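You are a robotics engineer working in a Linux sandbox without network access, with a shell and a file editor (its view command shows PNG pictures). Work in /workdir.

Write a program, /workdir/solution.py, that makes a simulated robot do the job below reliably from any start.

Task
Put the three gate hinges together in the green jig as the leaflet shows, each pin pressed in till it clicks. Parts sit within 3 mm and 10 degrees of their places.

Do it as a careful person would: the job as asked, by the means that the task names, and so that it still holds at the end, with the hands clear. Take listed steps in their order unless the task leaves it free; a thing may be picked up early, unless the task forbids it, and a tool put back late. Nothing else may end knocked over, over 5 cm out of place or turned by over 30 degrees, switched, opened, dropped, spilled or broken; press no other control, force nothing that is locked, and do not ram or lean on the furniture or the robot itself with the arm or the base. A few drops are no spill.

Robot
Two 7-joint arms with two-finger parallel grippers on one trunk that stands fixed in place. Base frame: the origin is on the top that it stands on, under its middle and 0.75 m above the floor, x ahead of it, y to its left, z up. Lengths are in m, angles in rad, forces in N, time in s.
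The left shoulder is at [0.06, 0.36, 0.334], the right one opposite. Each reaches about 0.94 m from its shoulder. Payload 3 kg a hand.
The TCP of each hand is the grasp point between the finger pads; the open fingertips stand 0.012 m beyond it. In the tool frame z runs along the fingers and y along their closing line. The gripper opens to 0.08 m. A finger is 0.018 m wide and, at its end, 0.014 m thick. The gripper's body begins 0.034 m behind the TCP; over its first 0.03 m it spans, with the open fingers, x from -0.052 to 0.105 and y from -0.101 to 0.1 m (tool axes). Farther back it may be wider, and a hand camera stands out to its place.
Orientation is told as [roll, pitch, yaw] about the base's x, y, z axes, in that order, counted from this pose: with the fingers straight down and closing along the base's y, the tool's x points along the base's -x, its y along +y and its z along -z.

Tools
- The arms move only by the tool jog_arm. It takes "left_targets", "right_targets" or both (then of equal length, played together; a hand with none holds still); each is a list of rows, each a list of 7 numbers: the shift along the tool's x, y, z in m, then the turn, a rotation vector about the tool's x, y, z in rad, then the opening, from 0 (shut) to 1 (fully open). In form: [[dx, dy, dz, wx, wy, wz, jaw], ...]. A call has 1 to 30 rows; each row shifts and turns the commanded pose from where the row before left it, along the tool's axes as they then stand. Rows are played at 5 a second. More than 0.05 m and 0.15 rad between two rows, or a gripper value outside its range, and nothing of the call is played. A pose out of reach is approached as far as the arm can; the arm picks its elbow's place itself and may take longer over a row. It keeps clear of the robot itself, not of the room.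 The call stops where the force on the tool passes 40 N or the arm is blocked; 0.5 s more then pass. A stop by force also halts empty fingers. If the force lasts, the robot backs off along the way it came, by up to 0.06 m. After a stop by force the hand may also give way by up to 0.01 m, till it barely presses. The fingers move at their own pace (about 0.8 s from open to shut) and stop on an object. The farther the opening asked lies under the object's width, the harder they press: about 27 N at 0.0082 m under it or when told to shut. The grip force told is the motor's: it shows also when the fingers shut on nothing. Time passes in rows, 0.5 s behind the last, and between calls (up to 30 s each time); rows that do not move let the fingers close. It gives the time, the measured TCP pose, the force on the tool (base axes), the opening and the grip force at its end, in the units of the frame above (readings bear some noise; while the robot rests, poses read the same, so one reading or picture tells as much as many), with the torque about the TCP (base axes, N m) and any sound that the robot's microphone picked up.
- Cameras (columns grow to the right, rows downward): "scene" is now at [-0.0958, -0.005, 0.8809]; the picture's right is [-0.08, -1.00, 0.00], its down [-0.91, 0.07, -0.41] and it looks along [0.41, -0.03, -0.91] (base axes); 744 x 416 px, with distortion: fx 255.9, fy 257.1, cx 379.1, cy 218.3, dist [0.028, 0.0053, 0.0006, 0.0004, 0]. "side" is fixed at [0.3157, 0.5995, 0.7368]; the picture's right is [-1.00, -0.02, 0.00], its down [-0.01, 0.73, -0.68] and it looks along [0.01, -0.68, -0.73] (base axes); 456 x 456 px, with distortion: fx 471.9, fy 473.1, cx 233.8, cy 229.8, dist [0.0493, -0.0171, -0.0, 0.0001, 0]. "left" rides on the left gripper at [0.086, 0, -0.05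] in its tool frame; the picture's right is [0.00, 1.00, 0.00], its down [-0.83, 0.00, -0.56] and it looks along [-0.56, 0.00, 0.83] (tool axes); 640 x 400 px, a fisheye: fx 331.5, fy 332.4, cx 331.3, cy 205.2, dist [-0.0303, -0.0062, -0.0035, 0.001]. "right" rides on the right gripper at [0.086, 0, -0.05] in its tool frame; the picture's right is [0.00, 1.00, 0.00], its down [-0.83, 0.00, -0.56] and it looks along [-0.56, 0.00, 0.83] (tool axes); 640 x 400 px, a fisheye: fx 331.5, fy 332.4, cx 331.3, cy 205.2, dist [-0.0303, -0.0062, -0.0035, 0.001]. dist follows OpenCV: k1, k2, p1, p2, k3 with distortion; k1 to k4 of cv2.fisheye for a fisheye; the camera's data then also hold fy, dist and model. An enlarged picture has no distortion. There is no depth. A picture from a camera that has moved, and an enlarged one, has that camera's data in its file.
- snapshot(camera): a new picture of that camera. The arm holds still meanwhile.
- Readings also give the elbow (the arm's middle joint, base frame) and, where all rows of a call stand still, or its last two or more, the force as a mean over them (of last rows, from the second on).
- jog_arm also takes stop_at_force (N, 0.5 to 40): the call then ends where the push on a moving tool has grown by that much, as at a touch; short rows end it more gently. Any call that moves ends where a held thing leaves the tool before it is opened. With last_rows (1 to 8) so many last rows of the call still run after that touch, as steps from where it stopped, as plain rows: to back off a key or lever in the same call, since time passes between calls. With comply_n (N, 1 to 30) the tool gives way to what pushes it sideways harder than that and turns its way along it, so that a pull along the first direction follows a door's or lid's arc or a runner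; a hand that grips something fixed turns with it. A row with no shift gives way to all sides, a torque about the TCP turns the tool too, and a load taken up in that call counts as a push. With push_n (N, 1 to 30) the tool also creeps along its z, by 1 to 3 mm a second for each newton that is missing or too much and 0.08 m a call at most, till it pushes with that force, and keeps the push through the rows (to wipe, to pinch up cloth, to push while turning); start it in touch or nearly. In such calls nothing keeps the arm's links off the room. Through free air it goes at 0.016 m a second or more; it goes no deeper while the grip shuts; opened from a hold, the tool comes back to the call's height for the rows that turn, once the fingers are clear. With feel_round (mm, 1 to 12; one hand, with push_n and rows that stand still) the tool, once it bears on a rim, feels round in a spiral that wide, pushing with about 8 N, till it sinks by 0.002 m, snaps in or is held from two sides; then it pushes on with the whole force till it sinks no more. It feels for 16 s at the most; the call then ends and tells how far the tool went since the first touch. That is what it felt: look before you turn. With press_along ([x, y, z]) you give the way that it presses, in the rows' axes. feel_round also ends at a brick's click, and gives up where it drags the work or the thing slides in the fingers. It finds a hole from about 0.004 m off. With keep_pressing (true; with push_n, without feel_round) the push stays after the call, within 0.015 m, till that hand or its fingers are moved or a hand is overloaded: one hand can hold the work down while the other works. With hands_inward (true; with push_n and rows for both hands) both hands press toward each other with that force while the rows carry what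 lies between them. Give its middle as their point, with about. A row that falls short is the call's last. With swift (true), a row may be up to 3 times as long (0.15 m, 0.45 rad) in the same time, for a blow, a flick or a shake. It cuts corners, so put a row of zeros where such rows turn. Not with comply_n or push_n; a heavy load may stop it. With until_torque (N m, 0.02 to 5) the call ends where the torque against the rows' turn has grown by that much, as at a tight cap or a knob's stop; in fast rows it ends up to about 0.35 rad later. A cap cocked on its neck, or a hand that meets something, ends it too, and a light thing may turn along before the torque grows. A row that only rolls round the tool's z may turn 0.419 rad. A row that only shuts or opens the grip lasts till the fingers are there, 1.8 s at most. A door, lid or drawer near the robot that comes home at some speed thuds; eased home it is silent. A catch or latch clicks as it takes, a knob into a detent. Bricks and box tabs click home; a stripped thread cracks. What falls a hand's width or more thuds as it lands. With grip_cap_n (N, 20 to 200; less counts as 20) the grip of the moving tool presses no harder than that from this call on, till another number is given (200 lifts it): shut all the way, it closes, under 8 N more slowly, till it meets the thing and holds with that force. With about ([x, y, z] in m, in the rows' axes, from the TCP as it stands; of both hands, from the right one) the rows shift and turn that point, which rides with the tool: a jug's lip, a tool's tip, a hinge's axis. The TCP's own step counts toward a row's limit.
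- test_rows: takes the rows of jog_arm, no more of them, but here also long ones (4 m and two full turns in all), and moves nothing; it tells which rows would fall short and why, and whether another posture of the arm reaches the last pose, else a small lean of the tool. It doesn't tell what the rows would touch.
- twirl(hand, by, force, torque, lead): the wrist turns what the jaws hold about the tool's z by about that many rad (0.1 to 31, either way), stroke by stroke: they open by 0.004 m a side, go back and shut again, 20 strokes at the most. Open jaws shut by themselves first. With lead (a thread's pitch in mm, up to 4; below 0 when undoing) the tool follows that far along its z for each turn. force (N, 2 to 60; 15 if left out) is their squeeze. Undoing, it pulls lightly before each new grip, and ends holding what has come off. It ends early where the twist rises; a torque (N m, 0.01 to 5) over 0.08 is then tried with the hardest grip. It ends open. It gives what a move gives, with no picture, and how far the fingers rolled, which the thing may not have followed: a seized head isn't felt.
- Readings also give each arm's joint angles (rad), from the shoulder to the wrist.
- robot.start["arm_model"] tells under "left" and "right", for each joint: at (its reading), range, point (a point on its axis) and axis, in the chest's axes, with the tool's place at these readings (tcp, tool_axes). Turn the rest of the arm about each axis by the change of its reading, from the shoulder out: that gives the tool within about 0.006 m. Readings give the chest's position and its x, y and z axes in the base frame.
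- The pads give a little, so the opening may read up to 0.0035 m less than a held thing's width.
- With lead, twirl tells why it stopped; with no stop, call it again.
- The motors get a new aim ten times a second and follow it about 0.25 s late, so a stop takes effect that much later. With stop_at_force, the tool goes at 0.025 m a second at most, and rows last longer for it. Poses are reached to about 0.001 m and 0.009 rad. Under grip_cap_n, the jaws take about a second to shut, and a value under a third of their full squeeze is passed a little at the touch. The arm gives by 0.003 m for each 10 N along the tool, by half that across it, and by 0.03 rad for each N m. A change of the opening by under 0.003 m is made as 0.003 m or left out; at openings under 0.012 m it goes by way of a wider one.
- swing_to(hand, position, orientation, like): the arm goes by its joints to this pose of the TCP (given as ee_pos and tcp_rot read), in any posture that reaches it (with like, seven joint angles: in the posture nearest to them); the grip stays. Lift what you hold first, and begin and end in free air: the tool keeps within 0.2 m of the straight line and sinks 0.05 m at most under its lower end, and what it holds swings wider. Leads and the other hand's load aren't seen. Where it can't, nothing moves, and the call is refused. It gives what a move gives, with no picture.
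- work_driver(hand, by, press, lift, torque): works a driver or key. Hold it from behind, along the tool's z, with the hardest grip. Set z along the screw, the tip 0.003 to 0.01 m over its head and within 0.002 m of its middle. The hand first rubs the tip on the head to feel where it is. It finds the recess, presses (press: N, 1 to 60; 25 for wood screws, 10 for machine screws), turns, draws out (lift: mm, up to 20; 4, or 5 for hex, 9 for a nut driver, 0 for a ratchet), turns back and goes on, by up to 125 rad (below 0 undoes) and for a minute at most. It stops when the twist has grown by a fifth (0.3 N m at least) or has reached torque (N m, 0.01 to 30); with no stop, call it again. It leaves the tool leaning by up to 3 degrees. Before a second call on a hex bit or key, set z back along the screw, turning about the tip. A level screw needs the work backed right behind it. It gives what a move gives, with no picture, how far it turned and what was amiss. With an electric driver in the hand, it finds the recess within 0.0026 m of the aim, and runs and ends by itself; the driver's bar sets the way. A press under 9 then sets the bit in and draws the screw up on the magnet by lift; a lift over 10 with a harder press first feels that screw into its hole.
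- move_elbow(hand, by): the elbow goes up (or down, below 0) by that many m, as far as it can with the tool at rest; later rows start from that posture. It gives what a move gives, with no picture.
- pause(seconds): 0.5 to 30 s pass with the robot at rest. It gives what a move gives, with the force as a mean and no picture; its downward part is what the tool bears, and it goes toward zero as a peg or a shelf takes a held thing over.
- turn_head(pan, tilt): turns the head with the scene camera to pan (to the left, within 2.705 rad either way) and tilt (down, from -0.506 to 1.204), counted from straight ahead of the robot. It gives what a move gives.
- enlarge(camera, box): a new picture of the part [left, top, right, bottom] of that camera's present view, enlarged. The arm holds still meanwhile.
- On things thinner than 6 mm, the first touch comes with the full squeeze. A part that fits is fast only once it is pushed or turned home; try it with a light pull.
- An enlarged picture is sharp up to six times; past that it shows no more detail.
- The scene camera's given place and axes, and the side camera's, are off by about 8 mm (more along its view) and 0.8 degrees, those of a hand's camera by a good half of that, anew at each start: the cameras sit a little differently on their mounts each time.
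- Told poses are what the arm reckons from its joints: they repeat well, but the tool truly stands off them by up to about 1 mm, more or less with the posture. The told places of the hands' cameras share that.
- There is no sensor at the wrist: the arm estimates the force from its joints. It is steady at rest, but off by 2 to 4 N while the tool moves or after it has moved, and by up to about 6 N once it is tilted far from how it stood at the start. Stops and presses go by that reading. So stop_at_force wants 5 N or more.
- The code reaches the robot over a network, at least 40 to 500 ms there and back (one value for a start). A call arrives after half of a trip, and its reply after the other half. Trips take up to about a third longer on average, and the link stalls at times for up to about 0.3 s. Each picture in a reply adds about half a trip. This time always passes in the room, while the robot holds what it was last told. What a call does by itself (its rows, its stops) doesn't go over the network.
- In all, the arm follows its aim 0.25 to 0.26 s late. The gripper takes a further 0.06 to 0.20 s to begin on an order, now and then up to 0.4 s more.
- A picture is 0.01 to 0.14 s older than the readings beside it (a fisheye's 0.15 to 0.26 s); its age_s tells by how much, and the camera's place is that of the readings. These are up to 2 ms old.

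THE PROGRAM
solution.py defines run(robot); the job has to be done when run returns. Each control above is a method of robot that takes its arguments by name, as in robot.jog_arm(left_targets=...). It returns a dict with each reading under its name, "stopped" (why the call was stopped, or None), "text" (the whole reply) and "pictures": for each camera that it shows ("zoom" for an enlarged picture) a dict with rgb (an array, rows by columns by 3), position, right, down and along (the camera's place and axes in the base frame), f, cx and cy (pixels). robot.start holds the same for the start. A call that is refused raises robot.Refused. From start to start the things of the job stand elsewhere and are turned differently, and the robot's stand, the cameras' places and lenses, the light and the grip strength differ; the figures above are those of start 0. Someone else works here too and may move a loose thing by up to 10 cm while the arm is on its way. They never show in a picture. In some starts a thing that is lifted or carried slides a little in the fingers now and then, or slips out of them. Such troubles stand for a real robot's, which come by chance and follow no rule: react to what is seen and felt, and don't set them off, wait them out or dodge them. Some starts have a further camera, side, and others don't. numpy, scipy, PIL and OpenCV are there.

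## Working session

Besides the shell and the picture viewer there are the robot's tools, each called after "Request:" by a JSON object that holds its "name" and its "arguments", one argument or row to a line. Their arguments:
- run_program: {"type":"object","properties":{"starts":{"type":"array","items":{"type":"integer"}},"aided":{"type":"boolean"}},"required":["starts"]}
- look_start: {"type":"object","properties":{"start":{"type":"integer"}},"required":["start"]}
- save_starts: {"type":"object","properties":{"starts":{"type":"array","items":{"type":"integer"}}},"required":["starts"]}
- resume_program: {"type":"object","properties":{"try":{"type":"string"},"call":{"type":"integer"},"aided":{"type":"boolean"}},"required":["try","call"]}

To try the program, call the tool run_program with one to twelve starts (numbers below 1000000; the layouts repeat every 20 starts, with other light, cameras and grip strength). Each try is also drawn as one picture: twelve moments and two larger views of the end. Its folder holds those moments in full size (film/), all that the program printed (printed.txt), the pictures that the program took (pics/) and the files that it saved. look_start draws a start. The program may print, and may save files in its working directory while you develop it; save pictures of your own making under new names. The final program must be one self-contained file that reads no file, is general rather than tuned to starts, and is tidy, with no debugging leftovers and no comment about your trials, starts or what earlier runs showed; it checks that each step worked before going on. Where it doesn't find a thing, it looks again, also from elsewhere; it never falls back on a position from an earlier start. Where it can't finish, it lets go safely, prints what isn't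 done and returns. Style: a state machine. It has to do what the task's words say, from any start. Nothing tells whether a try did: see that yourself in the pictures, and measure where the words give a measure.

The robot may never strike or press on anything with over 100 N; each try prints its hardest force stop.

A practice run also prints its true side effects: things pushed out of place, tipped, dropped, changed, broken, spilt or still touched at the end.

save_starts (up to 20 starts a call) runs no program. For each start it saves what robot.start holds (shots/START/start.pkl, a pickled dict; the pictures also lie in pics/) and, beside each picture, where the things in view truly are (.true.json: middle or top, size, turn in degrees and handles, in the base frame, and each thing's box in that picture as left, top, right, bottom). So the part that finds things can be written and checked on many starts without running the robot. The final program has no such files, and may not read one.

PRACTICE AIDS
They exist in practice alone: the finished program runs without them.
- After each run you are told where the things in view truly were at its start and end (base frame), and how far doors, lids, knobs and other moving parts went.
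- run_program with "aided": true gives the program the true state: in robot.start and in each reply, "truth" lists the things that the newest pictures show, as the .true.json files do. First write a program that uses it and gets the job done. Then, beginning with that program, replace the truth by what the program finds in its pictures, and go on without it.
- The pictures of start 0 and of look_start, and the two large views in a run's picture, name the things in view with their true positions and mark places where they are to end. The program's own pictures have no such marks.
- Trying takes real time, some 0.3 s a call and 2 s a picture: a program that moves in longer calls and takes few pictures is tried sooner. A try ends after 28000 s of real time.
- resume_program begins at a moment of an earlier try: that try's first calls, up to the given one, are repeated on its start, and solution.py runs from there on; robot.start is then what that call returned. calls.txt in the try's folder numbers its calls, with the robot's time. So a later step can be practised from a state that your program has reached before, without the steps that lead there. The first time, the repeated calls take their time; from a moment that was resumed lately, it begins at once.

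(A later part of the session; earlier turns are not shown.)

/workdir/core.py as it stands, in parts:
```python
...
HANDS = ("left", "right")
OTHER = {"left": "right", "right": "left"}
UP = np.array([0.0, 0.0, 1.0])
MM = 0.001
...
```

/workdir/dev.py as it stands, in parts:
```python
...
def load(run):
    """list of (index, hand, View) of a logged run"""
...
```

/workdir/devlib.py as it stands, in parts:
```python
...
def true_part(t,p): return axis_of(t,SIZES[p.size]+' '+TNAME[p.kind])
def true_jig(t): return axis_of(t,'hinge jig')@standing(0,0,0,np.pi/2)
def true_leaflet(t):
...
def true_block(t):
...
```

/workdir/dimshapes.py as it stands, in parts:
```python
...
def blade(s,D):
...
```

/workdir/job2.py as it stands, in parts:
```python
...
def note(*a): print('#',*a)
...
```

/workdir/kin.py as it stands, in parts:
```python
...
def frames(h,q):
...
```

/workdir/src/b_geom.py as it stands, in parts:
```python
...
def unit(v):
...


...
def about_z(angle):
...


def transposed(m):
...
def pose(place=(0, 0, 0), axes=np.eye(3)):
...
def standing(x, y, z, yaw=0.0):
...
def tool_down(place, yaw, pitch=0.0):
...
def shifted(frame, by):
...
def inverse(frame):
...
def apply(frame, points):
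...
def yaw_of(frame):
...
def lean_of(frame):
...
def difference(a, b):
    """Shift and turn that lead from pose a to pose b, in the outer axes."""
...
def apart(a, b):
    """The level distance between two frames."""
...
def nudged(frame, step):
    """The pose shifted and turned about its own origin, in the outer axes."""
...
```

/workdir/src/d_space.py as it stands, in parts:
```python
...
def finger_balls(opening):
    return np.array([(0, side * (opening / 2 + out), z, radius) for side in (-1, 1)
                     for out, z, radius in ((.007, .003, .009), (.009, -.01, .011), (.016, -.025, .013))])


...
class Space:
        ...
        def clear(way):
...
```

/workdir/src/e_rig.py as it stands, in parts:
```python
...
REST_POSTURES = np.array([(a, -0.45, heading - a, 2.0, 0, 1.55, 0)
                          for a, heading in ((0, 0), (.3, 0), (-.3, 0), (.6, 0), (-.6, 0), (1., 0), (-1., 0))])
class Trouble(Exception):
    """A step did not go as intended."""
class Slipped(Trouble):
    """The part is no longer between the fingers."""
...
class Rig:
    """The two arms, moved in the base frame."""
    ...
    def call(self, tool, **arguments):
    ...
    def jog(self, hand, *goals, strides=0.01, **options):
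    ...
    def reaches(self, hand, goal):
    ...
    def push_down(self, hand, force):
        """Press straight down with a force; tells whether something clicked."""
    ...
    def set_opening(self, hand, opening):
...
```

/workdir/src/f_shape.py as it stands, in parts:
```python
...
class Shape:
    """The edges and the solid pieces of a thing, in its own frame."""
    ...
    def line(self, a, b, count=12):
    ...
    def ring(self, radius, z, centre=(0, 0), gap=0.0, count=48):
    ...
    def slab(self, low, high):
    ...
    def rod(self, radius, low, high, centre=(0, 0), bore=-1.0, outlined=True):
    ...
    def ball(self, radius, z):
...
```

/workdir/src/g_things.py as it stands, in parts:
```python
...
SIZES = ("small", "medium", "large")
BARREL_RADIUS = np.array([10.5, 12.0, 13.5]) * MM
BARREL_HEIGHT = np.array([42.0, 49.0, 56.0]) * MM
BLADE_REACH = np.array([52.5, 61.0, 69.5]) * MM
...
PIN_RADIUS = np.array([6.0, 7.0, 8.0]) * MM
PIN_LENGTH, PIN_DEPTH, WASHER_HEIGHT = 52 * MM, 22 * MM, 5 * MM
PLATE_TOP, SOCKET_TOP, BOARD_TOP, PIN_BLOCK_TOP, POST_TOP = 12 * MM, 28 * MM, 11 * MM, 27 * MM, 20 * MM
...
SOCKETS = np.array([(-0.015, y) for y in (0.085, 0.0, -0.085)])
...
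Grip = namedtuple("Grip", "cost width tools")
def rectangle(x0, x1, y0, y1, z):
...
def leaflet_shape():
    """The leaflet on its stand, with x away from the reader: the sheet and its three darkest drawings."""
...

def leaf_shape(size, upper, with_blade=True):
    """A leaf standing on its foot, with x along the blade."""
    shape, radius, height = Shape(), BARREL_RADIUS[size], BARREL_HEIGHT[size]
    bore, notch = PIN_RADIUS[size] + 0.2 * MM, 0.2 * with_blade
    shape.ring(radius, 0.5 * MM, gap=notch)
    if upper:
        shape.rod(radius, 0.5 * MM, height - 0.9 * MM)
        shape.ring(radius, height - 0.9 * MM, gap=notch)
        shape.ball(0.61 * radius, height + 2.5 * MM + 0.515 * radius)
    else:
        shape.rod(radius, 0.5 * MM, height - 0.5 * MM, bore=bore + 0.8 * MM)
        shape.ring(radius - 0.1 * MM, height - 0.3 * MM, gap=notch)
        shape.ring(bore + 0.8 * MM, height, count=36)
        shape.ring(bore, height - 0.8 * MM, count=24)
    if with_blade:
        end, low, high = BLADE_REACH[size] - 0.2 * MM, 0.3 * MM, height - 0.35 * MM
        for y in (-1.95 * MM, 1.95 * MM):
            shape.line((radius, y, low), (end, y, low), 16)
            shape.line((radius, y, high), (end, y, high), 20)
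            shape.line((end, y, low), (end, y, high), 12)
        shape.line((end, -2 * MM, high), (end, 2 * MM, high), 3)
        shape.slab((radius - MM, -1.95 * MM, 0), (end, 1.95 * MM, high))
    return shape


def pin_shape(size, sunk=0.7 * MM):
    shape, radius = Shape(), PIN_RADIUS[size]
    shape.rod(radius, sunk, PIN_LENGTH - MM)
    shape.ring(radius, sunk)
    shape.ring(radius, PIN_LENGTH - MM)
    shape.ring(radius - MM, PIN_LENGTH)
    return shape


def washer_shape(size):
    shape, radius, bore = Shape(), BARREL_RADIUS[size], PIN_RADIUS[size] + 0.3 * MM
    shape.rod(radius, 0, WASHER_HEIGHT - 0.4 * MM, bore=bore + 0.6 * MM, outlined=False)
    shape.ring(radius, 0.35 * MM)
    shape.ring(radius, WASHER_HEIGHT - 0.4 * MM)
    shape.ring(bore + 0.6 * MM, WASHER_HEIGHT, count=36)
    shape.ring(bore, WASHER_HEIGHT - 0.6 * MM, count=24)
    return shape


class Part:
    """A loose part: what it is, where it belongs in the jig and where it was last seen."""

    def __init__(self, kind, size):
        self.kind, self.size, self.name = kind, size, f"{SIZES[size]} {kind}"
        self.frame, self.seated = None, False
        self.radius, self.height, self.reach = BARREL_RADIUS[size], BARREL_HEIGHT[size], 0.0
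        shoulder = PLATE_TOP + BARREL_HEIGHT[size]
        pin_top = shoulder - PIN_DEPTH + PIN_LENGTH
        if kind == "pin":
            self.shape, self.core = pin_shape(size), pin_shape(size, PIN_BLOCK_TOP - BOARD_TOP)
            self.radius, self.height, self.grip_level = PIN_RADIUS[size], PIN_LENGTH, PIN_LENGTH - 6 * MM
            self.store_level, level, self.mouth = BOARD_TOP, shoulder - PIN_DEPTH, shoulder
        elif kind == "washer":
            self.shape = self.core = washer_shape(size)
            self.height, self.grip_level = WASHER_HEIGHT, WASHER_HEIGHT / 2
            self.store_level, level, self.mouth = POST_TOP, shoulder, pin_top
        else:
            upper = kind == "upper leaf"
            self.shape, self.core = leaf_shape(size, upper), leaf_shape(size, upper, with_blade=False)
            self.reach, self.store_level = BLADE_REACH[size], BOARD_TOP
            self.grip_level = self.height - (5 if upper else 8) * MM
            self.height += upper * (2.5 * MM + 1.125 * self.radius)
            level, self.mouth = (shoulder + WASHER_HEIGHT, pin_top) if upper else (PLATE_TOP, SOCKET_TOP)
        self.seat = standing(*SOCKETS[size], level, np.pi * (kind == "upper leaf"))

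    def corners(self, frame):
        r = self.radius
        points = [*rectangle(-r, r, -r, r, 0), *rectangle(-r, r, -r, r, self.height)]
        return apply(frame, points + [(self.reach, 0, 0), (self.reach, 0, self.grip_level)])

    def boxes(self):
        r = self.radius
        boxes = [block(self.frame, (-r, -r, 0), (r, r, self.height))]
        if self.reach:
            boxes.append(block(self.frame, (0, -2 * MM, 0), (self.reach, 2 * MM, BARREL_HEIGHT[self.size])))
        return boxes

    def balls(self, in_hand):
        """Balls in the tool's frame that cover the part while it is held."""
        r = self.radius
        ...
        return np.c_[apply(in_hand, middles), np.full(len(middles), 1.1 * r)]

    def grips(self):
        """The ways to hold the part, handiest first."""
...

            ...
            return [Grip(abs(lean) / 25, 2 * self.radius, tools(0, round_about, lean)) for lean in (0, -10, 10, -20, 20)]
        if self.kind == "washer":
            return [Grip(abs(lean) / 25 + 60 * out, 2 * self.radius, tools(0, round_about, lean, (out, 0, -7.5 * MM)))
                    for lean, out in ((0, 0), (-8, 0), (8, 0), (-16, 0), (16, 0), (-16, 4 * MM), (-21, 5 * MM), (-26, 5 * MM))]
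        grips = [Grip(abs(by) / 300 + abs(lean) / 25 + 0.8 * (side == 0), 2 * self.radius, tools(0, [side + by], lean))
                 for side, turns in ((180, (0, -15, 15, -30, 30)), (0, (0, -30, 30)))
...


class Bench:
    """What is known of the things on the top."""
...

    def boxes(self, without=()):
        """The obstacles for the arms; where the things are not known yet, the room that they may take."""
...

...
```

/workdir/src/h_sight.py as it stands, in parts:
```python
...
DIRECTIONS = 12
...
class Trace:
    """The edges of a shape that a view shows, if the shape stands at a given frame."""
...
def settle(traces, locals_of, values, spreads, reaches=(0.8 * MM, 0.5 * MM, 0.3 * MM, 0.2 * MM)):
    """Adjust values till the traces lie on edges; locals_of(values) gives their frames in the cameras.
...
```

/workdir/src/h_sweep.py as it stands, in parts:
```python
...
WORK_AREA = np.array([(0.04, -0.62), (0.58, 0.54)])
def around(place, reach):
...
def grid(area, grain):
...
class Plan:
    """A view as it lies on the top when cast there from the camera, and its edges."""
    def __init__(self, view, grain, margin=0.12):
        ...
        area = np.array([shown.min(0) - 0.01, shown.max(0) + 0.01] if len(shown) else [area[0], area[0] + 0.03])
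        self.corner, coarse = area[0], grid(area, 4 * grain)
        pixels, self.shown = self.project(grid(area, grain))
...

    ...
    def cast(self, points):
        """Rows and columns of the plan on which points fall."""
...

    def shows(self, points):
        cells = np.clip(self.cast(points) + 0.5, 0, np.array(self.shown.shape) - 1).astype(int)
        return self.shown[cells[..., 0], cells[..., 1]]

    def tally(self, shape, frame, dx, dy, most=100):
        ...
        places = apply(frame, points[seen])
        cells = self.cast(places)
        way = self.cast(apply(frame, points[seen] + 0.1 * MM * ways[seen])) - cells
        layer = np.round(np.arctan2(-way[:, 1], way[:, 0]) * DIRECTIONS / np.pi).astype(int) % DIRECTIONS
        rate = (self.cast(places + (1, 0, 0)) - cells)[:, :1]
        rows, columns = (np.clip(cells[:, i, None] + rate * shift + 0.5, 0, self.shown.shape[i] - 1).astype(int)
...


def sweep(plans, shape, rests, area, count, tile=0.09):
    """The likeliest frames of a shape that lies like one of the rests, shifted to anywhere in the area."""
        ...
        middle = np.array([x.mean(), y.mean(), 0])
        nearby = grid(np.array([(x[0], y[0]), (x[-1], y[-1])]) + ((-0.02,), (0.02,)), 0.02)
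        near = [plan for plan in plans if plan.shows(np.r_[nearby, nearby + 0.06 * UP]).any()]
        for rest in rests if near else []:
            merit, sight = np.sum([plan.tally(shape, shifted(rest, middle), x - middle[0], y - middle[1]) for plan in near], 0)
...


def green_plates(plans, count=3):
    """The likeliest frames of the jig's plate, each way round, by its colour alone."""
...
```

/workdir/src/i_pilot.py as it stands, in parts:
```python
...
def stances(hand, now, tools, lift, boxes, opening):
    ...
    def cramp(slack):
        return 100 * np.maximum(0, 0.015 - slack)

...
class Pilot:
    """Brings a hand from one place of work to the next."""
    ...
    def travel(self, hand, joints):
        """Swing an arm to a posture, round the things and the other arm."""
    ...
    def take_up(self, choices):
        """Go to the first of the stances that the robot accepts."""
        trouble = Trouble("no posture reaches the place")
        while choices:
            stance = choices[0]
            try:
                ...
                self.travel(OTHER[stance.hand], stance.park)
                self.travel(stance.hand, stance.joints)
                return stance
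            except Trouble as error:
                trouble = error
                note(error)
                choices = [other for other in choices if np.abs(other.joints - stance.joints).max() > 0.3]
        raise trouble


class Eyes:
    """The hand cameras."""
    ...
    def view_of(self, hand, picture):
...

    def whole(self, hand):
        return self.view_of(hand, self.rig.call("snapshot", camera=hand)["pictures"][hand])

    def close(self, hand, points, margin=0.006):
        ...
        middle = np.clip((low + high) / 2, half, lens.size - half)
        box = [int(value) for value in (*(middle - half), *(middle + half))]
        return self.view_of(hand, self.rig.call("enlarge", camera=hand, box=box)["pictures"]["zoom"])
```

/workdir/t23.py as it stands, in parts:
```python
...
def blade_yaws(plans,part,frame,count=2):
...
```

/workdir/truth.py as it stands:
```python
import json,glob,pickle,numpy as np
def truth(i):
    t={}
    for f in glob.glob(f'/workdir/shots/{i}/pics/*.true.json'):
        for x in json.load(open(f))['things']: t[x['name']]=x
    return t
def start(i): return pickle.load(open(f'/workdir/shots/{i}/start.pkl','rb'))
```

```bash
cd /workdir && python3 - <<'E'
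def sub(path,old,new):
    s=open(path).read(); assert old in s,(path,old); open(path,'w').write(s.replace(old,new))
g='src/g_things.py'
s=open(g).read()
a=s.index('def pin_shape'); b=s.index('def washer_shape')
s=s[:a]+'''def pin_shape(size, in_block=False):
    shape, radius = Shape(), PIN_RADIUS[size]
    foot = PIN_BLOCK_TOP - BOARD_TOP if in_block else 0.7 * MM
    shape.rod(radius, foot, PIN_LENGTH - MM)
    shape.ring(radius + 1.5 * MM * in_block, foot)
    shape.ring(radius, PIN_LENGTH - MM)
    shape.ring(radius - MM, PIN_LENGTH)
    return shape


'''+s[b:]
a=s.index('def leaf_shape'); b=s.index('def pin_shape')
s=s[:a]+'''def barrel_shape(size, upper, notch=0.0):
    shape, radius, height = Shape(), BARREL_RADIUS[size], BARREL_HEIGHT[size]
    bore = PIN_RADIUS[size] + 0.2 * MM
    shape.ring(radius, 0.5 * MM, gap=notch)
    if upper:
        shape.rod(radius, 0.5 * MM, height - 0.9 * MM)
        shape.ring(radius, height - 0.9 * MM, gap=notch)
        shape.ball(0.61 * radius, height + 2.5 * MM + 0.515 * radius)
    else:
        shape.rod(radius, 0.5 * MM, height - 0.5 * MM, bore=bore + 0.8 * MM)
        shape.ring(radius - 0.1 * MM, height - 0.3 * MM, gap=notch)
        shape.ring(bore + 0.8 * MM, height, count=36)
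        shape.ring(bore, height - 0.8 * MM, count=24)
    return shape


def with_blade(shape, size):
    """The shape with a leaf's blade added, along x."""
    start, end, low, high = BARREL_RADIUS[size], BLADE_REACH[size] - 0.2 * MM, 0.3 * MM, BARREL_HEIGHT[size] - 0.35 * MM
    for y in (-1.95 * MM, 1.95 * MM):
        shape.line((start, y, low), (end, y, low), 16)
        shape.line((start, y, high), (end, y, high), 20)
        shape.line((end, y, low), (end, y, high), 12)
    shape.line((end, -2 * MM, high), (end, 2 * MM, high), 3)
    shape.slab((start - MM, -1.95 * MM, 0), (end, 1.95 * MM, high))
    return shape


'''+s[b:]
a=s.index('class Part:'); b=s.index('    def corners(')
s=s[:a]+'''class Part:
    """A loose part: what it is, where it belongs in the jig and where it was last seen.

    Its frame has z along its axis, from its foot. core is its shape as stored, less a blade. It enters its seat
    depth above it, and goes down without force till stand_off above it."""

    def __init__(self, kind, size):
        self.kind, self.size, self.name = kind, size, f"{SIZES[size]} {kind}"
        self.frame, self.home, self.seated = None, None, False
        self.tries, self.bad_grips, self.false_leads = 0, set(), []
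        self.radius, self.height, self.reach, self.stand_off = BARREL_RADIUS[size], BARREL_HEIGHT[size], 0.0, 0.0
        self.store_level, shoulder = BOARD_TOP, PLATE_TOP + BARREL_HEIGHT[size]
        if kind == "pin":
            self.shape, self.core = pin_shape(size), pin_shape(size, in_block=True)
            self.radius, self.height, self.grip_level = PIN_RADIUS[size], PIN_LENGTH, PIN_LENGTH - 6 * MM
            level, self.depth, self.stand_off = shoulder - PIN_DEPTH, PIN_DEPTH, 5 * MM
        elif kind == "washer":
            self.shape = self.core = washer_shape(size)
            self.height, self.grip_level, self.store_level = WASHER_HEIGHT, WASHER_HEIGHT / 2, POST_TOP
            level, self.depth, self.stand_off = shoulder, PIN_LENGTH - PIN_DEPTH, 3 * MM
        else:
            upper = kind == "upper leaf"
            self.shape, self.core = with_blade(barrel_shape(size, upper, 0.2), size), barrel_shape(size, upper)
            self.reach, self.grip_level = BLADE_REACH[size], self.height - (5 if upper else 8) * MM
            self.height += upper * (2.5 * MM + 1.125 * self.radius)
            level = shoulder + WASHER_HEIGHT if upper else PLATE_TOP
            self.depth = PIN_LENGTH - PIN_DEPTH - WASHER_HEIGHT if upper else SOCKET_TOP - PLATE_TOP
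        self.seat = standing(*SOCKETS[size], level, np.pi * (kind == "upper leaf"))

    def look(self, frame):
        """The shape that the part shows at a frame: a pin in its block shows only its upper end."""
        stored = self.kind == "pin" and (self.home is None or apart(frame, self.home) < 3 * MM and lean_of(frame) < 0.3)
        return self.core if stored else self.shape

    def upright(self, frame):
        return standing(*apply(frame, self.grip_level * UP) - self.grip_level * UP, yaw_of(frame))

'''+s[b:]
s=s.replace('''        if self.kind == "washer":
            return [Grip(abs(lean) / 25 + 60 * out''','''        if self.kind == "washer" and apart(self.frame, self.home) > 5 * MM:
            return [Grip(abs(lean) / 8, 2 * self.radius, tools(0, round_about, lean, (0, 0, -(10.2 + abs(lean) / 7) * MM)))
                    for lean in (0, -8, 8)]
        if self.kind == "washer":
            return [Grip(abs(lean) / 25 + 60 * out''')
s=s.replace("(-21, 5 * MM), (-26, 5 * MM))]","(-21, 5 * MM),\n                                      (-26, 5 * MM), (-32, 5 * MM))]")
s=s.replace('''    def boxes(self, without=()):''','''    def place_jig(self, frame):
        self.jig = frame
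        for part in self.parts:
            if part.seated:
                part.frame = frame @ part.seat

    def boxes(self, without=()):''')
open(g,'w').write(s)
sub('src/d_space.py','((.007, .003, .009), (.009, -.01, .011)','((.007, -.001, .009), (.009, -.012, .011)')

h='src/h_sweep.py'
s=open(h).read()
s=s.replace('''    def shows(self, points):
        cells = np.clip(self.cast(points) + 0.5, 0, np.array(self.shown.shape) - 1).astype(int)
        return self.shown[cells[..., 0], cells[..., 1]]
''','''    def cells(self, points):
        cells = np.clip(self.cast(points) + 0.5, 0, np.array(self.shown.shape) - 1).astype(int)
        return cells[..., 0], cells[..., 1]

    def shows(self, points):
        return self.shown[self.cells(points)]

    def covers(self, area):
        places = grid(area, 0.02)
        return self.shows(np.r_[places, places + 0.06 * UP]).any()

    def layers(self, points, ways):
        """Which of the edge maps suits each edge point."""
        way = self.cast(points + 0.1 * MM * ways) - self.cast(points)
        return np.round(np.arctan2(-way[..., 1], way[..., 0]) * DIRECTIONS / np.pi).astype(int) % DIRECTIONS
''')
s=s.replace('''        cells = self.cast(places)
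        way = self.cast(apply(frame, points[seen] + 0.1 * MM * ways[seen])) - cells
        layer = np.round(np.arctan2(-way[:, 1], way[:, 0]) * DIRECTIONS / np.pi).astype(int) % DIRECTIONS
''','''        cells, layer = self.cast(places), self.layers(places, ways[seen] @ frame[:3, :3].T)
''')
s=s.replace('''        nearby = grid(np.array([(x[0], y[0]), (x[-1], y[-1])]) + ((-0.02,), (0.02,)), 0.02)
        near = [plan for plan in plans if plan.shows(np.r_[nearby, nearby + 0.06 * UP]).any()]
''','''        near = [plan for plan in plans if plan.covers(np.array([(x[0], y[0]), (x[-1], y[-1])]) + ((-0.02,), (0.02,)))]
''')
s=s.replace('''        self.corner, coarse = area[0], grid(area, 4 * grain)''','''        self.corner, coarse = area[0], grid(area, 4 * grain)''')
s=s.replace("def green_plates(plans, count=3):",'''def blade_yaws(plans, size, frame, count=2):
    """The likeliest directions of a blade whose barrel stands at the frame."""
    yaws, edges = np.radians(np.arange(0, 360, 1.5)), np.concatenate(with_blade(Shape(), size).edges)
    points, ways = (edges[:, i:i + 3] @ transposed(about_z(yaws)) for i in (0, 3))
    points = points + frame[:3, 3]
    merit = sum(plan.maps[(plan.layers(points, ways), *plan.cells(points))].mean(1) for plan in plans)
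    merit = merit / (0.7 + sum(plan.shows(points).mean(1) for plan in plans))
    peaks = np.flatnonzero(merit == maximum_filter1d(merit, 7, mode="wrap"))
    return yaws[peaks[np.argsort(-merit[peaks])[:count]]]


def confirm(plans, shape, frame, spreads, screens=()):
    """How well the views, each by itself, show a shape near a frame (0 to 1), and where they put it."""
    steps, weights, count = [np.zeros(6)], [1.0], 40
    for plan in plans:
        trace = Trace(plan.view, shape, frame, screens) if plan.covers(around(frame[:3, 3], 0.05)) else None
        if trace and len(trace.points) >= 20:
            into = inverse(plan.view.camera)
            step, share = settle([trace], lambda values: [into @ nudged(frame, values)], np.zeros(6), np.maximum(spreads, 1e-6))
            steps.append(step)
            weights.append(share * len(trace.points))
            count += len(trace.points)
    return sum(weights) / count, nudged(frame, np.average(steps, 0, weights))


def green_plates(plans):''')
open(h,'w').write(s)

p='src/i_pilot.py'
s=open(p).read()
s=s.replace('''        return 100 * np.maximum(0, 0.015 - slack)''','''        return 100 * np.maximum(0, 0.015 - slack) + 200 * np.maximum(0, 0.006 - slack)''')
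s=s.replace('''                self.travel(stance.hand, stance.joints)
                return stance
            except Trouble as error:
                trouble = error
                note(error)
                choices = [other for other in choices if np.abs(other.joints - stance.joints).max() > 0.3]
''','''                self.travel(stance.hand, stance.joints)
                if self.rig.reaches(stance.hand, stance.tool):
                    self.rig.call("pause", seconds=0.5)
                    return stance
            except Slipped:
                raise
            except Trouble as error:
                trouble = error
            choices = [other for other in choices if np.abs(other.joints - stance.joints).max() > 0.3]
''')
s=s.replace('''        while choices:
            stance = choices[0]''','''        for _ in range(5):
            if not choices:
                break
            stance = choices[0]''')
s=s.replace('''    def whole(self, hand):''','''    def part_of(self, hand, box):
        return self.view_of(hand, self.rig.call("enlarge", camera=hand, box=[int(value) for value in box])["pictures"]["zoom"])

    def tiles(self, hand, side=150):
        """Enlarged views of the middle of the picture, above the fingers."""
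        left = self.lens[hand].centre[0] - 1.5 * side
        return [self.part_of(hand, (left + i * side, j * side, left + (i + 1) * side, (j + 1) * side))
                for i, j in product(range(3), range(2))]

    def whole(self, hand):''')
s=s.replace('''        box = [int(value) for value in (*(middle - half), *(middle + half))]
        return self.view_of(hand, self.rig.call("enlarge", camera=hand, box=box)["pictures"]["zoom"])''','''        return self.part_of(hand, (*(middle - half), *(middle + half)))''')
open(p,'w').write(s)
E
cat > src/j_scout.py <<'E'


# ---------------------------------------------------------------- finding things

SEEN = 0.35
ROUGHLY = (0.008, 0.008, 0.005, 0.008, 0.008, 0.03)
OVERVIEW_HEIGHT = 0.36
SCAN_PLACES = (("right", 0.23, -0.25), ("right", 0.31, -0.4), ("left", 0.31, 0.12), ("left", 0.23, 0.28))
MORE_PLACES = (("right", 0.33, -0.2), ("right", 0.22, -0.45), ("right", 0.28, -0.05),
               ("left", 0.2, 0.1), ("left", 0.35, 0.35))


def sightings(plans, part, shape, levels, area, count=8):
    """Where the part may stand upright, each place with how well the views bear it out."""
    found, tilt = [], 0.004 if part.reach else 0.01
    for _, frame in sweep(plans, shape, [standing(0, 0, level) for level in levels], area, count):
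        near = [plan for plan in plans if plan.covers(around(frame[:3, 3], 0.07))]
        found.append(max((confirm(near, part.shape if part.reach else shape, frame @ standing(0, 0, 0, yaw),
                                  np.array([MM, MM, 0.7 * MM, tilt, tilt, 0.03 * (part.reach > 0)]))
                          for yaw in (blade_yaws(near, part.size, frame) if part.reach and near else [0.0])),
                         key=lambda fit: fit[0]))
    return found


def share_out(parts, found):
    """Give each part one of its sightings, no two of them at one place. Gives shares and frames."""
    places, table = [], {}
    for row, fits in enumerate(found):
        for share, frame in sorted(fits, key=lambda fit: fit[0]):
            column = next((i for i, place in enumerate(places) if apart(place, frame) < 0.015), len(places))
            places[column:column + 1] = places[column:column + 1] or [frame]
            table[row, column] = share, frame
    shares = np.zeros((len(parts), len(places)))
    for cell, (share, _) in table.items():
        shares[cell] = share
    cells = zip(*linear_sum_assignment(shares, maximize=True))
    return {parts[cell[0]]: table[cell] for cell in cells if cell in table}


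class Scout:
    """Looks over the top with the hand cameras and keeps the bench up to date."""

    def __init__(self, pilot, eyes):
        self.pilot, self.eyes, self.rig, self.bench = pilot, eyes, pilot.rig, pilot.bench
        self.overview = []

    def view_from(self, hand, tools):
        self.pilot.take_up(self.pilot.stances(hand, tools))
        return self.eyes.whole(hand)

    def hover(self, hands, place, distance, heading=0.0):
        """Bring one of the hands' cameras to look down on a place; gives that hand."""
        choices = []
        for hand, (pitch, cost) in product(hands, ((0.43, 0.0), (0.15, 0.3))):
            tools = [tool_down((0, 0, 0), heading + by, pitch) for by in (0, -0.3, 0.3)]
            aim = self.eyes.mount[hand] @ pose(distance * unit(np.array([0, -0.17, 1])))
            tools = [shifted(tool, (*place[:2], 0) - (tool @ aim)[:3, 3]) for tool in tools]
            choices += [stance._replace(cost=stance.cost + cost) for stance in self.pilot.stances(hand, tools)]
        return self.pilot.take_up(sorted(choices, key=lambda stance: stance.cost)).hand

    def scan(self, hands, place, distance=0.36, heading=0.0):
        """Plans of the top round a place; none where no camera gets there."""
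        try:
            hand = self.hover(hands, place, distance, heading)
        except Trouble:
            return []
        return [Plan(view, 0.8 * MM) for view in self.eyes.tiles(hand)]

    def survey(self, aside):
        """Find the leaflet and the jig, from high above."""
        for hand in HANDS:
            tool = self.rig.tool(hand)
            self.rig.jog(hand, shifted(tool, max(0, OVERVIEW_HEIGHT + 0.01 - tool[2, 3]) * UP), strides=0.04)
        self.overview = [(hand, self.view_from(hand, [tool_down((0.36, side * aside, OVERVIEW_HEIGHT), 0, pitch)]))
                         for (hand, side), pitch in product(zip(HANDS, (1, -1)), (0, 0.45))]
        self.find_jig([view for _, view in self.overview])
        self.find_leaflet()

    def find_leaflet(self):
        for hand, view in self.overview:
            view.mount = self.eyes.mount[hand]
        plans = [Plan(view, 4 * MM, margin=0.5) for _, view in self.overview]
        rests = [standing(0, 0, 0, yaw) for yaw in np.radians(np.arange(-45, 46, 1.5))]
        (merit, frame), = sweep(plans, leaflet_shape(), rests, np.array([(0.25, -0.45), (0.62, 0.45)]), 1, tile=2)
        if merit < 0.12:
            raise Trouble("the leaflet is not in sight")
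        self.bench.leaflet = frame

    def find_jig(self, views):
        bench, groups = self.bench, []
        for frame in green_plates([Plan(view, 2 * MM) for view in views]):
            screens = [(part.shape, frame @ part.seat) for part in bench.parts if part.seated]
            fits = [locate([view], bench.jig_shape, frame, ROUGHLY, screens, grain=1.5 * MM) for view in views]
            groups.append((sum(share for _, share in fits), frame, [fit for fit, share in fits if share > SEEN]))
        _, frame, fits = max(groups, key=lambda group: group[0])
        if not fits:
            raise Trouble("the jig is not in sight")
        x, y, _, _, _, by = np.mean([difference(frame, fit) for fit in fits], 0)
        bench.place_jig(nudged(frame, np.array([x, y, 0, 0, 0, by])))

    def find_jig_again(self):
        place = self.bench.jig[:3, 3]
        self.find_jig([self.eyes.whole(self.hover(HANDS, (max(place[0], 0.24), place[1] + aside), 0.38, heading))
                       for aside, heading in ((-0.06, 0.5), (0.06, -0.5))])

    def calibrate(self, hand):
        """Find how the camera truly sits on the hand, by looking at the jig from three sides."""
        bench, eyes, seen = self.bench, self.eyes, []
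        for along, yaw in ((-0.045, 0.4), (0.045, 2.5), (0, -1.7)):
            tools = [tool_down(apply(bench.jig, (0, along, 0.14)), yaw + by) for by in (-0.35, 0, 0.35)]
            try:
                whole = self.view_from(hand, tools)
            except Trouble:
                continue
            frame, _ = locate([whole], bench.jig_shape, bench.jig, ROUGHLY, grain=1.5 * MM)
            views = [eyes.close(hand, apply(frame, rectangle(-0.035, 0.04, y - 0.02, y + 0.02, 0.02))) for y in SOCKETS[::2, 1]]
            frame, share = locate(views, bench.jig_shape, frame, (MM, MM, 2 * MM, 0.005, 0.005, 0.005))
            if share > SEEN:
                seen.append((views[0].tool, inverse(views[0].camera) @ frame))
        if len(seen) < 2:
            raise Trouble(f"the {hand} camera does not find the jig")

        def mount(values):
            return eyes.told[hand] @ nudged(np.eye(4), values[:6])

        def gaps(values):
            jig = nudged(bench.jig, values[6:])
            misses = [difference(jig, tool @ mount(values) @ local) * (1, 1, 1, 0.1, 0.1, 0.1) for tool, local in seen]
            return np.concatenate([*misses, values[8:11] * (10, 1, 1), values[3:6] * 0.01]) / MM

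        values = least_squares(gaps, np.zeros(12)).x
        eyes.mount[hand] = mount(values)
        bench.place_jig(nudged(bench.jig, values[6:]))

    def find_parts(self):
        bench, plans = self.bench, []
        area = np.array([WORK_AREA[0], (min(WORK_AREA[1, 0], bench.leaflet[0, 3] + 0.05), WORK_AREA[1, 1])])
        for places, heading in ((SCAN_PLACES, 0.0), (MORE_PLACES, 0.6)):
            for hand, x, y in places:
                plans += self.scan([hand], (x, y), heading=heading * np.sign(y))
            found = share_out(bench.parts, [sightings(plans, part, part.core, [part.store_level], area) for part in bench.parts])
            found = {part: frame for part, (share, frame) in found.items() if share > 0.25}
            if len(found) == len(bench.parts):
                break
        for part, frame in found.items():
            part.frame = part.home = standing(*frame[:2, 3], part.store_level, yaw_of(frame))
        pins = np.array([frame[:2, 3] for part, frame in found.items() if part.kind == "pin"])
        if len(pins) == 3:
            along = np.linalg.svd(pins - pins.mean(0))[2][0]
            bench.pin_block = standing(*pins.mean(0), 0, np.arctan2(along[1], along[0]))
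        bench.surveyed = True

    def search(self, part, place):
        """Look for a part round the place where it was missed, then all over the top."""
        bench, plans = self.bench, []
        close = [(HANDS, (max(place[0], 0.22), place[1] + aside), 0.3, heading) for aside, heading in ((0.04, 0.4), (-0.04, -0.6))]
        wide = [([hand], (x, y), 0.36, 0.0) for hand, x, y in SCAN_PLACES + MORE_PLACES]
        taken = [other.frame for other in bench.parts if other is not part and other.frame is not None and not other.seated]
        for scans, area in ((close, around(place, 0.14)), (wide, WORK_AREA)):
            for scan in scans:
                plans += self.scan(*scan)
            if not plans:
                continue
            found = sightings(plans, part, part.shape if part.kind == "pin" else part.core, [0, BOARD_TOP], area)
            for frame in (part.home, bench.jig @ part.seat):
                if frame is not None:
                    found += sightings(plans, part, part.core, [frame[2, 3]], around(frame[:3, 3], 0.005), 1)
            found = [(share, frame) for share, frame in found if share > 0.3
                     and all(apart(frame, other) > 0.012 for other in taken + part.false_leads)]
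            if found:
                part.frame = part.upright(max(found, key=lambda fit: fit[0])[1])
                return
        raise Trouble(f"the {part.name} is nowhere in sight")
E
cat > src/k_job.py <<'E'


# ---------------------------------------------------------------- the job

LIFT, LOOK_GAP, FINGER_PLAY = 0.05, 0.022, 0.014
MOST_TRIES = 8


class State(Enum):
    SURVEY = auto()
    CALIBRATE = auto()
    FIND_PARTS = auto()
    NEXT_PART = auto()
    SEARCH = auto()
    APPROACH = auto()
    GRASP = auto()
    CARRY = auto()
    INSERT = auto()
    RELEASE = auto()
    CHECK = auto()
    TAMP = auto()
    SET_DOWN = auto()
    LET_GO = auto()
    BACK_OFF = auto()
    PARK = auto()
    DONE = auto()


class Job:
    """The state machine. Each state is the method of its name, which gives the next state."""

    def __init__(self, robot):
        self.rig, self.bench = Rig(robot), Bench()
        self.eyes, self.pilot = Eyes(self.rig), Pilot(self.rig, self.bench)
        self.scout = Scout(self.pilot, self.eyes)
        self.surveys, self.given_up = 0, set()
        self.part = self.hand = self.grip = self.grip_name = None
        self.held = self.taken_from = self.missed_at = self.goal = None
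        self.insertions, self.unclicked = 0, False

    def run(self):
        state = State.SURVEY
        while state is not State.DONE:
            try:
                state = getattr(self, state.name.lower())()
            except Trouble as trouble:
                print(f"{state.name.lower()}: {trouble}")
                state = self.way_out(state, trouble)
        undone = [part.name for part in self.bench.parts if not part.seated]
        print("Not in place: " + ", ".join(undone) if undone else "All three hinges are together.")

    def way_out(self, state, trouble):
        """The state that follows a step which went wrong."""
        if state is State.PARK:
            return State.DONE
        if self.part is None:
            return State.SURVEY if self.surveys < 3 else State.PARK
        if isinstance(trouble, Slipped):
            self.missed_at, self.part.frame = self.rig.tool(self.hand)[:3, 3], None
            self.forget_load()
        if self.held is not None:
            return State.LET_GO if state is State.SET_DOWN else State.SET_DOWN
        if state is State.SEARCH:
            self.part.tries += MOST_TRIES // 2
        return State.NEXT_PART if state in (State.SEARCH, State.BACK_OFF) else State.BACK_OFF

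    # ------------------------------------------------------------ getting to know the bench

    def survey(self):
        self.surveys += 1
        self.scout.survey((0.21, 0.08, 0.32)[self.surveys - 1])
        return State.CALIBRATE

    def calibrate(self):
        for hand in HANDS[::-1]:
            self.pilot.travel(OTHER[hand], REST_POSTURES[0])
            self.scout.calibrate(hand)
        self.scout.find_leaflet()
        return State.FIND_PARTS

    def find_parts(self):
        self.scout.find_parts()
        return State.NEXT_PART

    def next_part(self):
        """The first part in the leaflet's order that is not in place yet."""
        for part in self.bench.parts:
            if not part.seated and part.size not in self.given_up:
                if part.tries >= MOST_TRIES:
                    self.given_up.add(part.size)
                    continue
                self.part, self.insertions = part, 0
                part.tries += 1
                return State.SEARCH if part.frame is None else State.APPROACH
        return State.PARK

    def search(self):
        self.scout.search(self.part, self.bench.jig[:3, 3] if self.missed_at is None else self.missed_at)
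        return State.APPROACH

    # ------------------------------------------------------------ picking up

    def choose_grip(self):
        """The handiest hand and grip that serve both where the part is and at its seat; gives the stances."""
        part, least, choices = self.part, np.inf, []
        seat, stack = self.bench.jig @ part.seat, self.bench.stack(part.size)
        for (index, grip), hand in product(enumerate(part.grips()), HANDS):
            if grip.cost + 0.6 > least or (hand, index) in part.bad_grips:
                continue
            opening = grip.width + FINGER_PLAY
            here = self.pilot.stances(hand, [part.frame @ tool for tool in grip.tools], LIFT, [part], opening)
            if not here or grip.cost + here[0].cost + 0.3 > least:
                continue
            there = self.pilot.stances(hand, [seat @ tool for tool in grip.tools], part.depth + LOOK_GAP, [part, *stack], opening)
            if there and grip.cost + here[0].cost + there[0].cost < least:
                least, choices = grip.cost + here[0].cost + there[0].cost, here
                self.hand, self.grip, self.grip_name = hand, grip, (hand, index)
        if not choices:
            part.tries = MOST_TRIES
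            raise Trouble(f"no grip on the {part.name} is in reach")
        return choices

    def see_lying(self, spread):
        """Take a close look at the part where it should be. Tells whether it is there, and notes its place."""
        part, fits = self.part, {}
        view = self.eyes.close(self.hand, part.corners(part.frame), 0.004 + 2 * spread)
        screens, tilt = self.bench.screens(part.frame, [part]), 0.004 if part.reach else 0.015
        for other in self.bench.parts:
            if other.kind == part.kind and not other.seated:
                shape = other.core if part.look(part.frame) is not part.shape else other.shape
                fits[other] = locate([view], shape, part.frame, (spread, spread, 0.7 * MM, tilt, tilt, 15 * spread * (part.reach > 0)), screens)
        best = max(fits, key=lambda other: fits[other][1])
        frame, share = fits[best]
        if share < SEEN:
            part.false_leads.append(part.frame)
            self.missed_at, part.frame = part.frame[:3, 3], None
            raise Trouble(f"the {part.name} is not where it was")
        if best is not part:
            part.frame, part.home, best.frame, best.home = best.frame, best.home, part.frame, part.home
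            raise Trouble(f"the {best.name} was taken for the {part.name}")
        part.frame = part.upright(frame)
        return frame

    def approach(self):
        part = self.part
        choices = self.choose_grip()
        self.rig.set_opening(self.hand, self.grip.width + FINGER_PLAY)
        try:
            hold = inverse(part.frame) @ self.pilot.take_up(choices).tool
        except Trouble:
            part.bad_grips.add(self.grip_name)
            raise
        self.see_lying(0.002)
        self.goal = part.frame @ hold
        return State.GRASP

    def height_left(self):
        return self.rig.tool(self.hand)[2, 3] - self.goal[2, 3]

    def lower(self, stages, forces, enough):
        """Go down to the goal through (height, stride) stages till a touch. Tells whether it got low enough."""
        for force in forces:
            ahead = [(height, stride) for height, stride in stages if height < self.height_left() - MM] or stages[-1:]
            self.rig.jog(self.hand, *[shifted(self.goal, height * UP) for height, _ in ahead],
                         strides=[stride for _, stride in ahead], stop_at_force=force)
            if self.height_left() < enough:
                return True
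        return False

    def grasp(self):
        rig, part, hand = self.rig, self.part, self.hand
        if not self.lower([(0.04, 0.01), (0, 0.01)], (8, 12), 2.5 * MM):
            part.bad_grips.add(self.grip_name)
            raise Trouble(f"the fingers do not get round the {part.name}")
        frame = self.see_lying(0.001)
        self.held, self.taken_from, part.frame = inverse(rig.tool(hand)) @ frame, part.frame, None
        rig.set_opening(hand, 0.0)
        rig.jog(hand, shifted(rig.tool(hand), LIFT * UP))
        self.see_held()
        return State.CARRY

    def see_held(self):
        """Check that the part is in the hand, and note how it sits there."""
        part, opening = self.part, self.rig.opening(self.hand)
        if opening < max(0.4 * MM, self.grip.width - 4 * MM):
            raise Slipped(f"the {part.name} is not in the hand")
        spreads = np.array([1.5 * MM, 0.4 * MM, 2.5 * MM, 0.01, 0.04, 0.06 * (part.reach > 0)])
        for widening in (1, 4):
            view = self.eyes.close(self.hand, part.corners(self.rig.tool(self.hand) @ self.held), 0.004 * widening + 0.002)
            frame, share = locate([view], part.shape, view.tool @ self.held, widening * spreads, axes=view.tool[:3, :3])
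            if share > 0.3:
                self.held = inverse(view.tool) @ frame
                self.pilot.load[self.hand] = part.balls(self.held)
                return
        raise Trouble(f"the {part.name} does not sit in the hand as it should")

    def forget_load(self):
        self.held, self.pilot.load[self.hand] = None, np.zeros((0, 4))

    # ------------------------------------------------------------ putting in

    def bring_over(self, frames, lift, without):
        """Carry the part to lift above one of the frames; gives that frame."""
        tools = [frame @ inverse(self.held) for frame in frames]
        return self.pilot.take_up(self.pilot.stances(self.hand, tools, lift, without, self.grip.width + 0.01)).tool @ self.held

    def see_seat(self):
        """Where the part's seat is, by a close look past the held part; None if the jig is not there."""
        bench, part = self.bench, self.part
        seat, stack, y = bench.jig @ part.seat, bench.stack(part.size), SOCKETS[part.size, 1]
        points = np.r_[apply(seat, rectangle(-0.022, 0.022, -0.022, 0.022, part.depth)),
                       apply(bench.jig, rectangle(-0.035, 0.04, y - 0.022, y + 0.022, 0.015))]
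        view = self.eyes.close(self.hand, points, 0.002)
        held = (part.shape, view.tool @ self.held)
        jig, share = locate([view], bench.jig_shape, bench.jig, (1.5 * MM, 1.5 * MM, 0.7 * MM, 0.003, 0.003, 0.005),
                            [held, *bench.screens(seat)])
        if share < SEEN:
            return None
        seat = jig @ part.seat
        if stack:
            base = stack[min(1, len(stack) - 1)]
            screens = [held, (bench.jig_shape, jig)] + [(other.shape, jig @ other.seat) for other in stack if other is not base]
            spreads = (0.6 * MM, 0.6 * MM, (1.5 if base.kind == "pin" else 0.4) * MM, 0.01, 0.01, 0.02 * (base.reach > 0))
            frame, share = locate([view], base.shape, jig @ base.seat, spreads, screens)
            if share > SEEN:
                seat[:2, 3] = apply(frame, base.height * UP)[:2]
        return seat

    def carry(self):
        bench, part = self.bench, self.part
        self.insertions += 1
        if self.insertions > 4:
            raise Trouble(f"the {part.name} does not go in")
        seat = bench.jig @ part.seat
        spins = [0] if part.reach else np.arange(18) * np.pi / 9
        try:
            spin = inverse(seat) @ self.bring_over([seat @ standing(0, 0, 0, yaw) for yaw in spins],
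                                                   part.depth + LOOK_GAP, bench.stack(part.size))
        except Trouble as trouble:
            if not isinstance(trouble, Slipped):
                part.bad_grips.add(self.grip_name)
            raise
        self.see_held()
        seat = self.see_seat()
        if seat is None:
            self.scout.find_jig_again()
            return State.CARRY
        self.goal = seat @ spin @ inverse(self.held)
        return State.INSERT

    def insert(self):
        part, rig = self.part, self.rig
        rig.jog(self.hand, *[shifted(self.goal, (part.depth + gap) * UP) for gap in (0.015, 0.006)])
        stages = [(part.depth + 2 * MM, 4 * MM), (part.depth - 4 * MM, 2 * MM), (part.stand_off + 3 * MM, 5 * MM),
                  (part.stand_off if part.kind == "washer" else -MM, 1.5 * MM)]
        # A washer slides home by itself once it is over the pin.
        if not self.lower(stages, (10, 14, 18), part.depth - 3 * MM if part.kind == "washer" else part.stand_off + 2.5 * MM):
            rig.jog(self.hand, shifted(self.goal, (part.depth + LOOK_GAP) * UP))
            return State.CARRY
        self.unclicked = part.kind == "pin" and not any(rig.push_down(self.hand, force) for force in (16, 22, 28))
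        return State.RELEASE

    def release(self):
        part = self.part
        self.rig.set_opening(self.hand, self.grip.width + 0.01)
        self.forget_load()
        part.frame = self.bench.jig @ part.seat
        self.rig.jog(self.hand, shifted(self.goal, (part.depth + LOOK_GAP) * UP), strides=0.02)
        return State.TAMP if self.unclicked else State.CHECK

    def tamp(self):
        """Press the pin home with the tips of the shut fingers."""
        rig, part = self.rig, self.part
        self.unclicked = False
        top = apply(part.frame, (part.height + 0.012) * UP)
        tools = [tool_down(top, yaw, pitch) for yaw in np.arange(12) * np.pi / 6 for pitch in (0, -0.15, 0.15)]
        rig.set_opening(self.hand, 0.0)
        self.goal = self.pilot.take_up(self.pilot.stances(self.hand, tools, 0.03, self.bench.stack(part.size) + [part], 0.0)).tool
        self.lower([(0.008, 0.005), (0, 0.002)], (10,), 0.01)
        any(rig.push_down(self.hand, force) for force in (22, 30))
        rig.jog(self.hand, shifted(self.goal, 0.03 * UP))
        rig.set_opening(self.hand, 0.04)
        return State.CHECK

    def check(self):
        """Look whether the part sits as it should."""
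        bench, part = self.bench, self.part
        seat = bench.jig @ part.seat
        view = self.eyes.close(self.hand, part.corners(seat), 0.01)
        frame, share = locate([view], part.shape, seat, (MM, MM, 2 * MM, 0.015, 0.015, 0.04 * (part.reach > 0)),
                              [(bench.jig_shape, bench.jig), *bench.screens(seat, [part])])
        if share < SEEN:
            self.missed_at, part.frame = seat[:3, 3], None
            raise Trouble(f"the {part.name} is not at its seat")
        part.seated = True
        return State.NEXT_PART

    # ------------------------------------------------------------ getting out of trouble

    def set_down(self):
        """Put the held part back where it was taken from."""
        self.rig.jog(self.hand, shifted(self.rig.tool(self.hand), 0.03 * UP))
        self.goal = self.bring_over([self.taken_from], LIFT, self.bench.stack(self.part.size)) @ inverse(self.held)
        return State.LET_GO

    def let_go(self):
        """Lower the held part till it rests, and open the hand."""
        tool = self.rig.tool(self.hand)
        self.goal = shifted(tool, -self.part.corners(tool @ self.held)[:, 2].min() * UP)
        self.missed_at = tool[:3, 3]
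        self.forget_load()
        self.lower([(0.03, 0.008), (-MM, 0.003)], (8,), 0.0)
        return State.BACK_OFF

    def back_off(self):
        """Open the hand and lift it clear."""
        if self.hand:
            self.rig.set_opening(self.hand, self.grip.width + FINGER_PLAY)
            tool = self.rig.tool(self.hand)
            self.rig.jog(self.hand, shifted(tool, np.clip(0.15 - tool[2, 3], 0, 0.06) * UP), strides=0.02)
        return State.NEXT_PART

    def park(self):
        for hand in sorted(HANDS, key=lambda each: each != self.hand):
            self.pilot.travel(hand, REST_POSTURES[0])
        return State.DONE


def run(robot):
    Job(robot).run()
E
cat > harness2.py <<'E'


# ---- development spy (not part of the final program)
KEEP_RGB=True; VERBOSE=True
def mm(d): return '[%s | %s]'%(' '.join('%.1f'%(v*1000) for v in d[:3]),' '.join('%.1f'%np.degrees(v) for v in d[3:]))
import sys as _sys
_locate=locate
def locate(views,shape,frame,*a,**k):
    f,q=_locate(views,shape,frame,*a,**k); who=_sys._getframe(1).f_code.co_name
    print('#',who,mm(difference(frame,f)),'q %.2f'%q); return f,q
def _traced(name):
    f=getattr(Job,name)
    def g(self):
        if name=='approach': print('=====',self.part.name,np.round(self.part.frame[:3,3],4),'%.0f'%np.degrees(yaw_of(self.part.frame)))
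        elif name!='next_part': print('--',name)
        return f(self)
    setattr(Job,name,g)
for _s in State:
    if _s is not State.DONE: _traced(_s.name.lower())
_cg=Job.choose_grip
def _choose(self):
    c=_cg(self); print('# grip',self.grip_name,'cost %.2f slack %.0f'%(self.grip.cost+c[0].cost,c[0].slack*1e3)); return c
Job.choose_grip=_choose
_so=share_out
def share_out(parts,found):
    r=_so(parts,found)
    for p,fits in zip(parts,found): print('# found',p.name,*(('%.2f'%r[p][0],np.round(r[p][1][:3,3],4),'%.0f'%np.degrees(yaw_of(r[p][1]))) if p in r else ()),np.round(sorted(-q for q,_ in fits)[:4],2)*-1)
    return r
_lo=Job.lower
def _lower(self,*a):
    r=_lo(self,*a); print('# miss',mm(difference(self.goal,self.rig.tool(self.hand))),r); return r
Job.lower=_lower
_cal=Scout.calibrate
def _calibrate(self,h):
    _cal(self,h); d=inverse(self.eyes.told[h])@self.eyes.mount[h]; d=difference(np.eye(4),d)
    print('# mount',h,'[%s | %s]'%(' '.join('%.3f'%(v*1000) for v in d[:3]),' '.join('%.3f'%np.degrees(v) for v in d[3:])),'jig',self.bench.jig[:3,3],np.degrees(yaw_of(self.bench.jig)))
Scout.calibrate=_calibrate
E
cat > offplan.py <<'E'
# offline: grips chosen for all layouts
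from dev import *
import sys
for f in sorted(glob.glob('/workdir/src/[j-k]_*.py')): exec(compile(open(f).read(),f,'exec'))
for n in map(int,sys.argv[1:]):
    t=truth(n); job=Job.__new__(Job); B=job.bench=Bench()
    class P:
        def stances(s,hand,tools,lift=0.,without=(),opening=.08): return stances(hand,{h:REST_POSTURES[0] for h in HANDS},tools,lift,B.boxes(without),opening)
    job.pilot=P(); B.jig=true_jig(t); B.leaflet=true_leaflet(t); B.pin_block=true_block(t); B.surveyed=True; out=[]; t0=time.time()
    for p in B.parts: p.frame=p.home=true_part(t,p)
    for p in B.parts:
        job.part=p
        try:
            c=job.choose_grip()
            if c[0].slack<.012 or job.grip.cost>.5: out.append('%s%d:%s%d s%.0f'%(p.kind[0],p.size,job.hand[0],job.grip_name[1],c[0].slack*1e3))
        except Trouble: out.append('%s%d:NONE'%(p.kind[0],p.size))
        p.seated=True; p.frame=B.jig@p.seat
    print(n,'%.0fs'%(time.time()-t0),*out,flush=True)
E
(python3 offplan.py $(seq 0 9) > r_a.txt 2>&1 & python3 offplan.py $(seq 10 19) > r_b.txt 2>&1; wait); cat r_a.txt r_b.txt
```

```text
0 16s w2:l3 s16
1 4s
2 4s
3 14s w0:l3 s16 w1:l3 s16 w2:l3 s8
4 10s
5 12s
6 27s l1:r32 s13 p1:l3 s18 w0:r5 s10 w1:l7 s14 w2:l6 s-2
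7 11s
8 26s w0:r3 s18
9 10s w0:l5 s10 w2:l3 s16
10 22s p1:r1 s11
11 7s
12 5s
13 19s w0:l3 s17
14 15s w0:l5 s8 w2:l0 s11
15 16s l1:r30 s15 w0:l3 s10
16 11s
17 12s w0:l3 s13 w2:l3 s16
18 10s w1:l3 s15 w2:l3 s17
19 24s l1:r30 s17 w0:r6 s5 w1:l3 s19 w2:l5 s5
```

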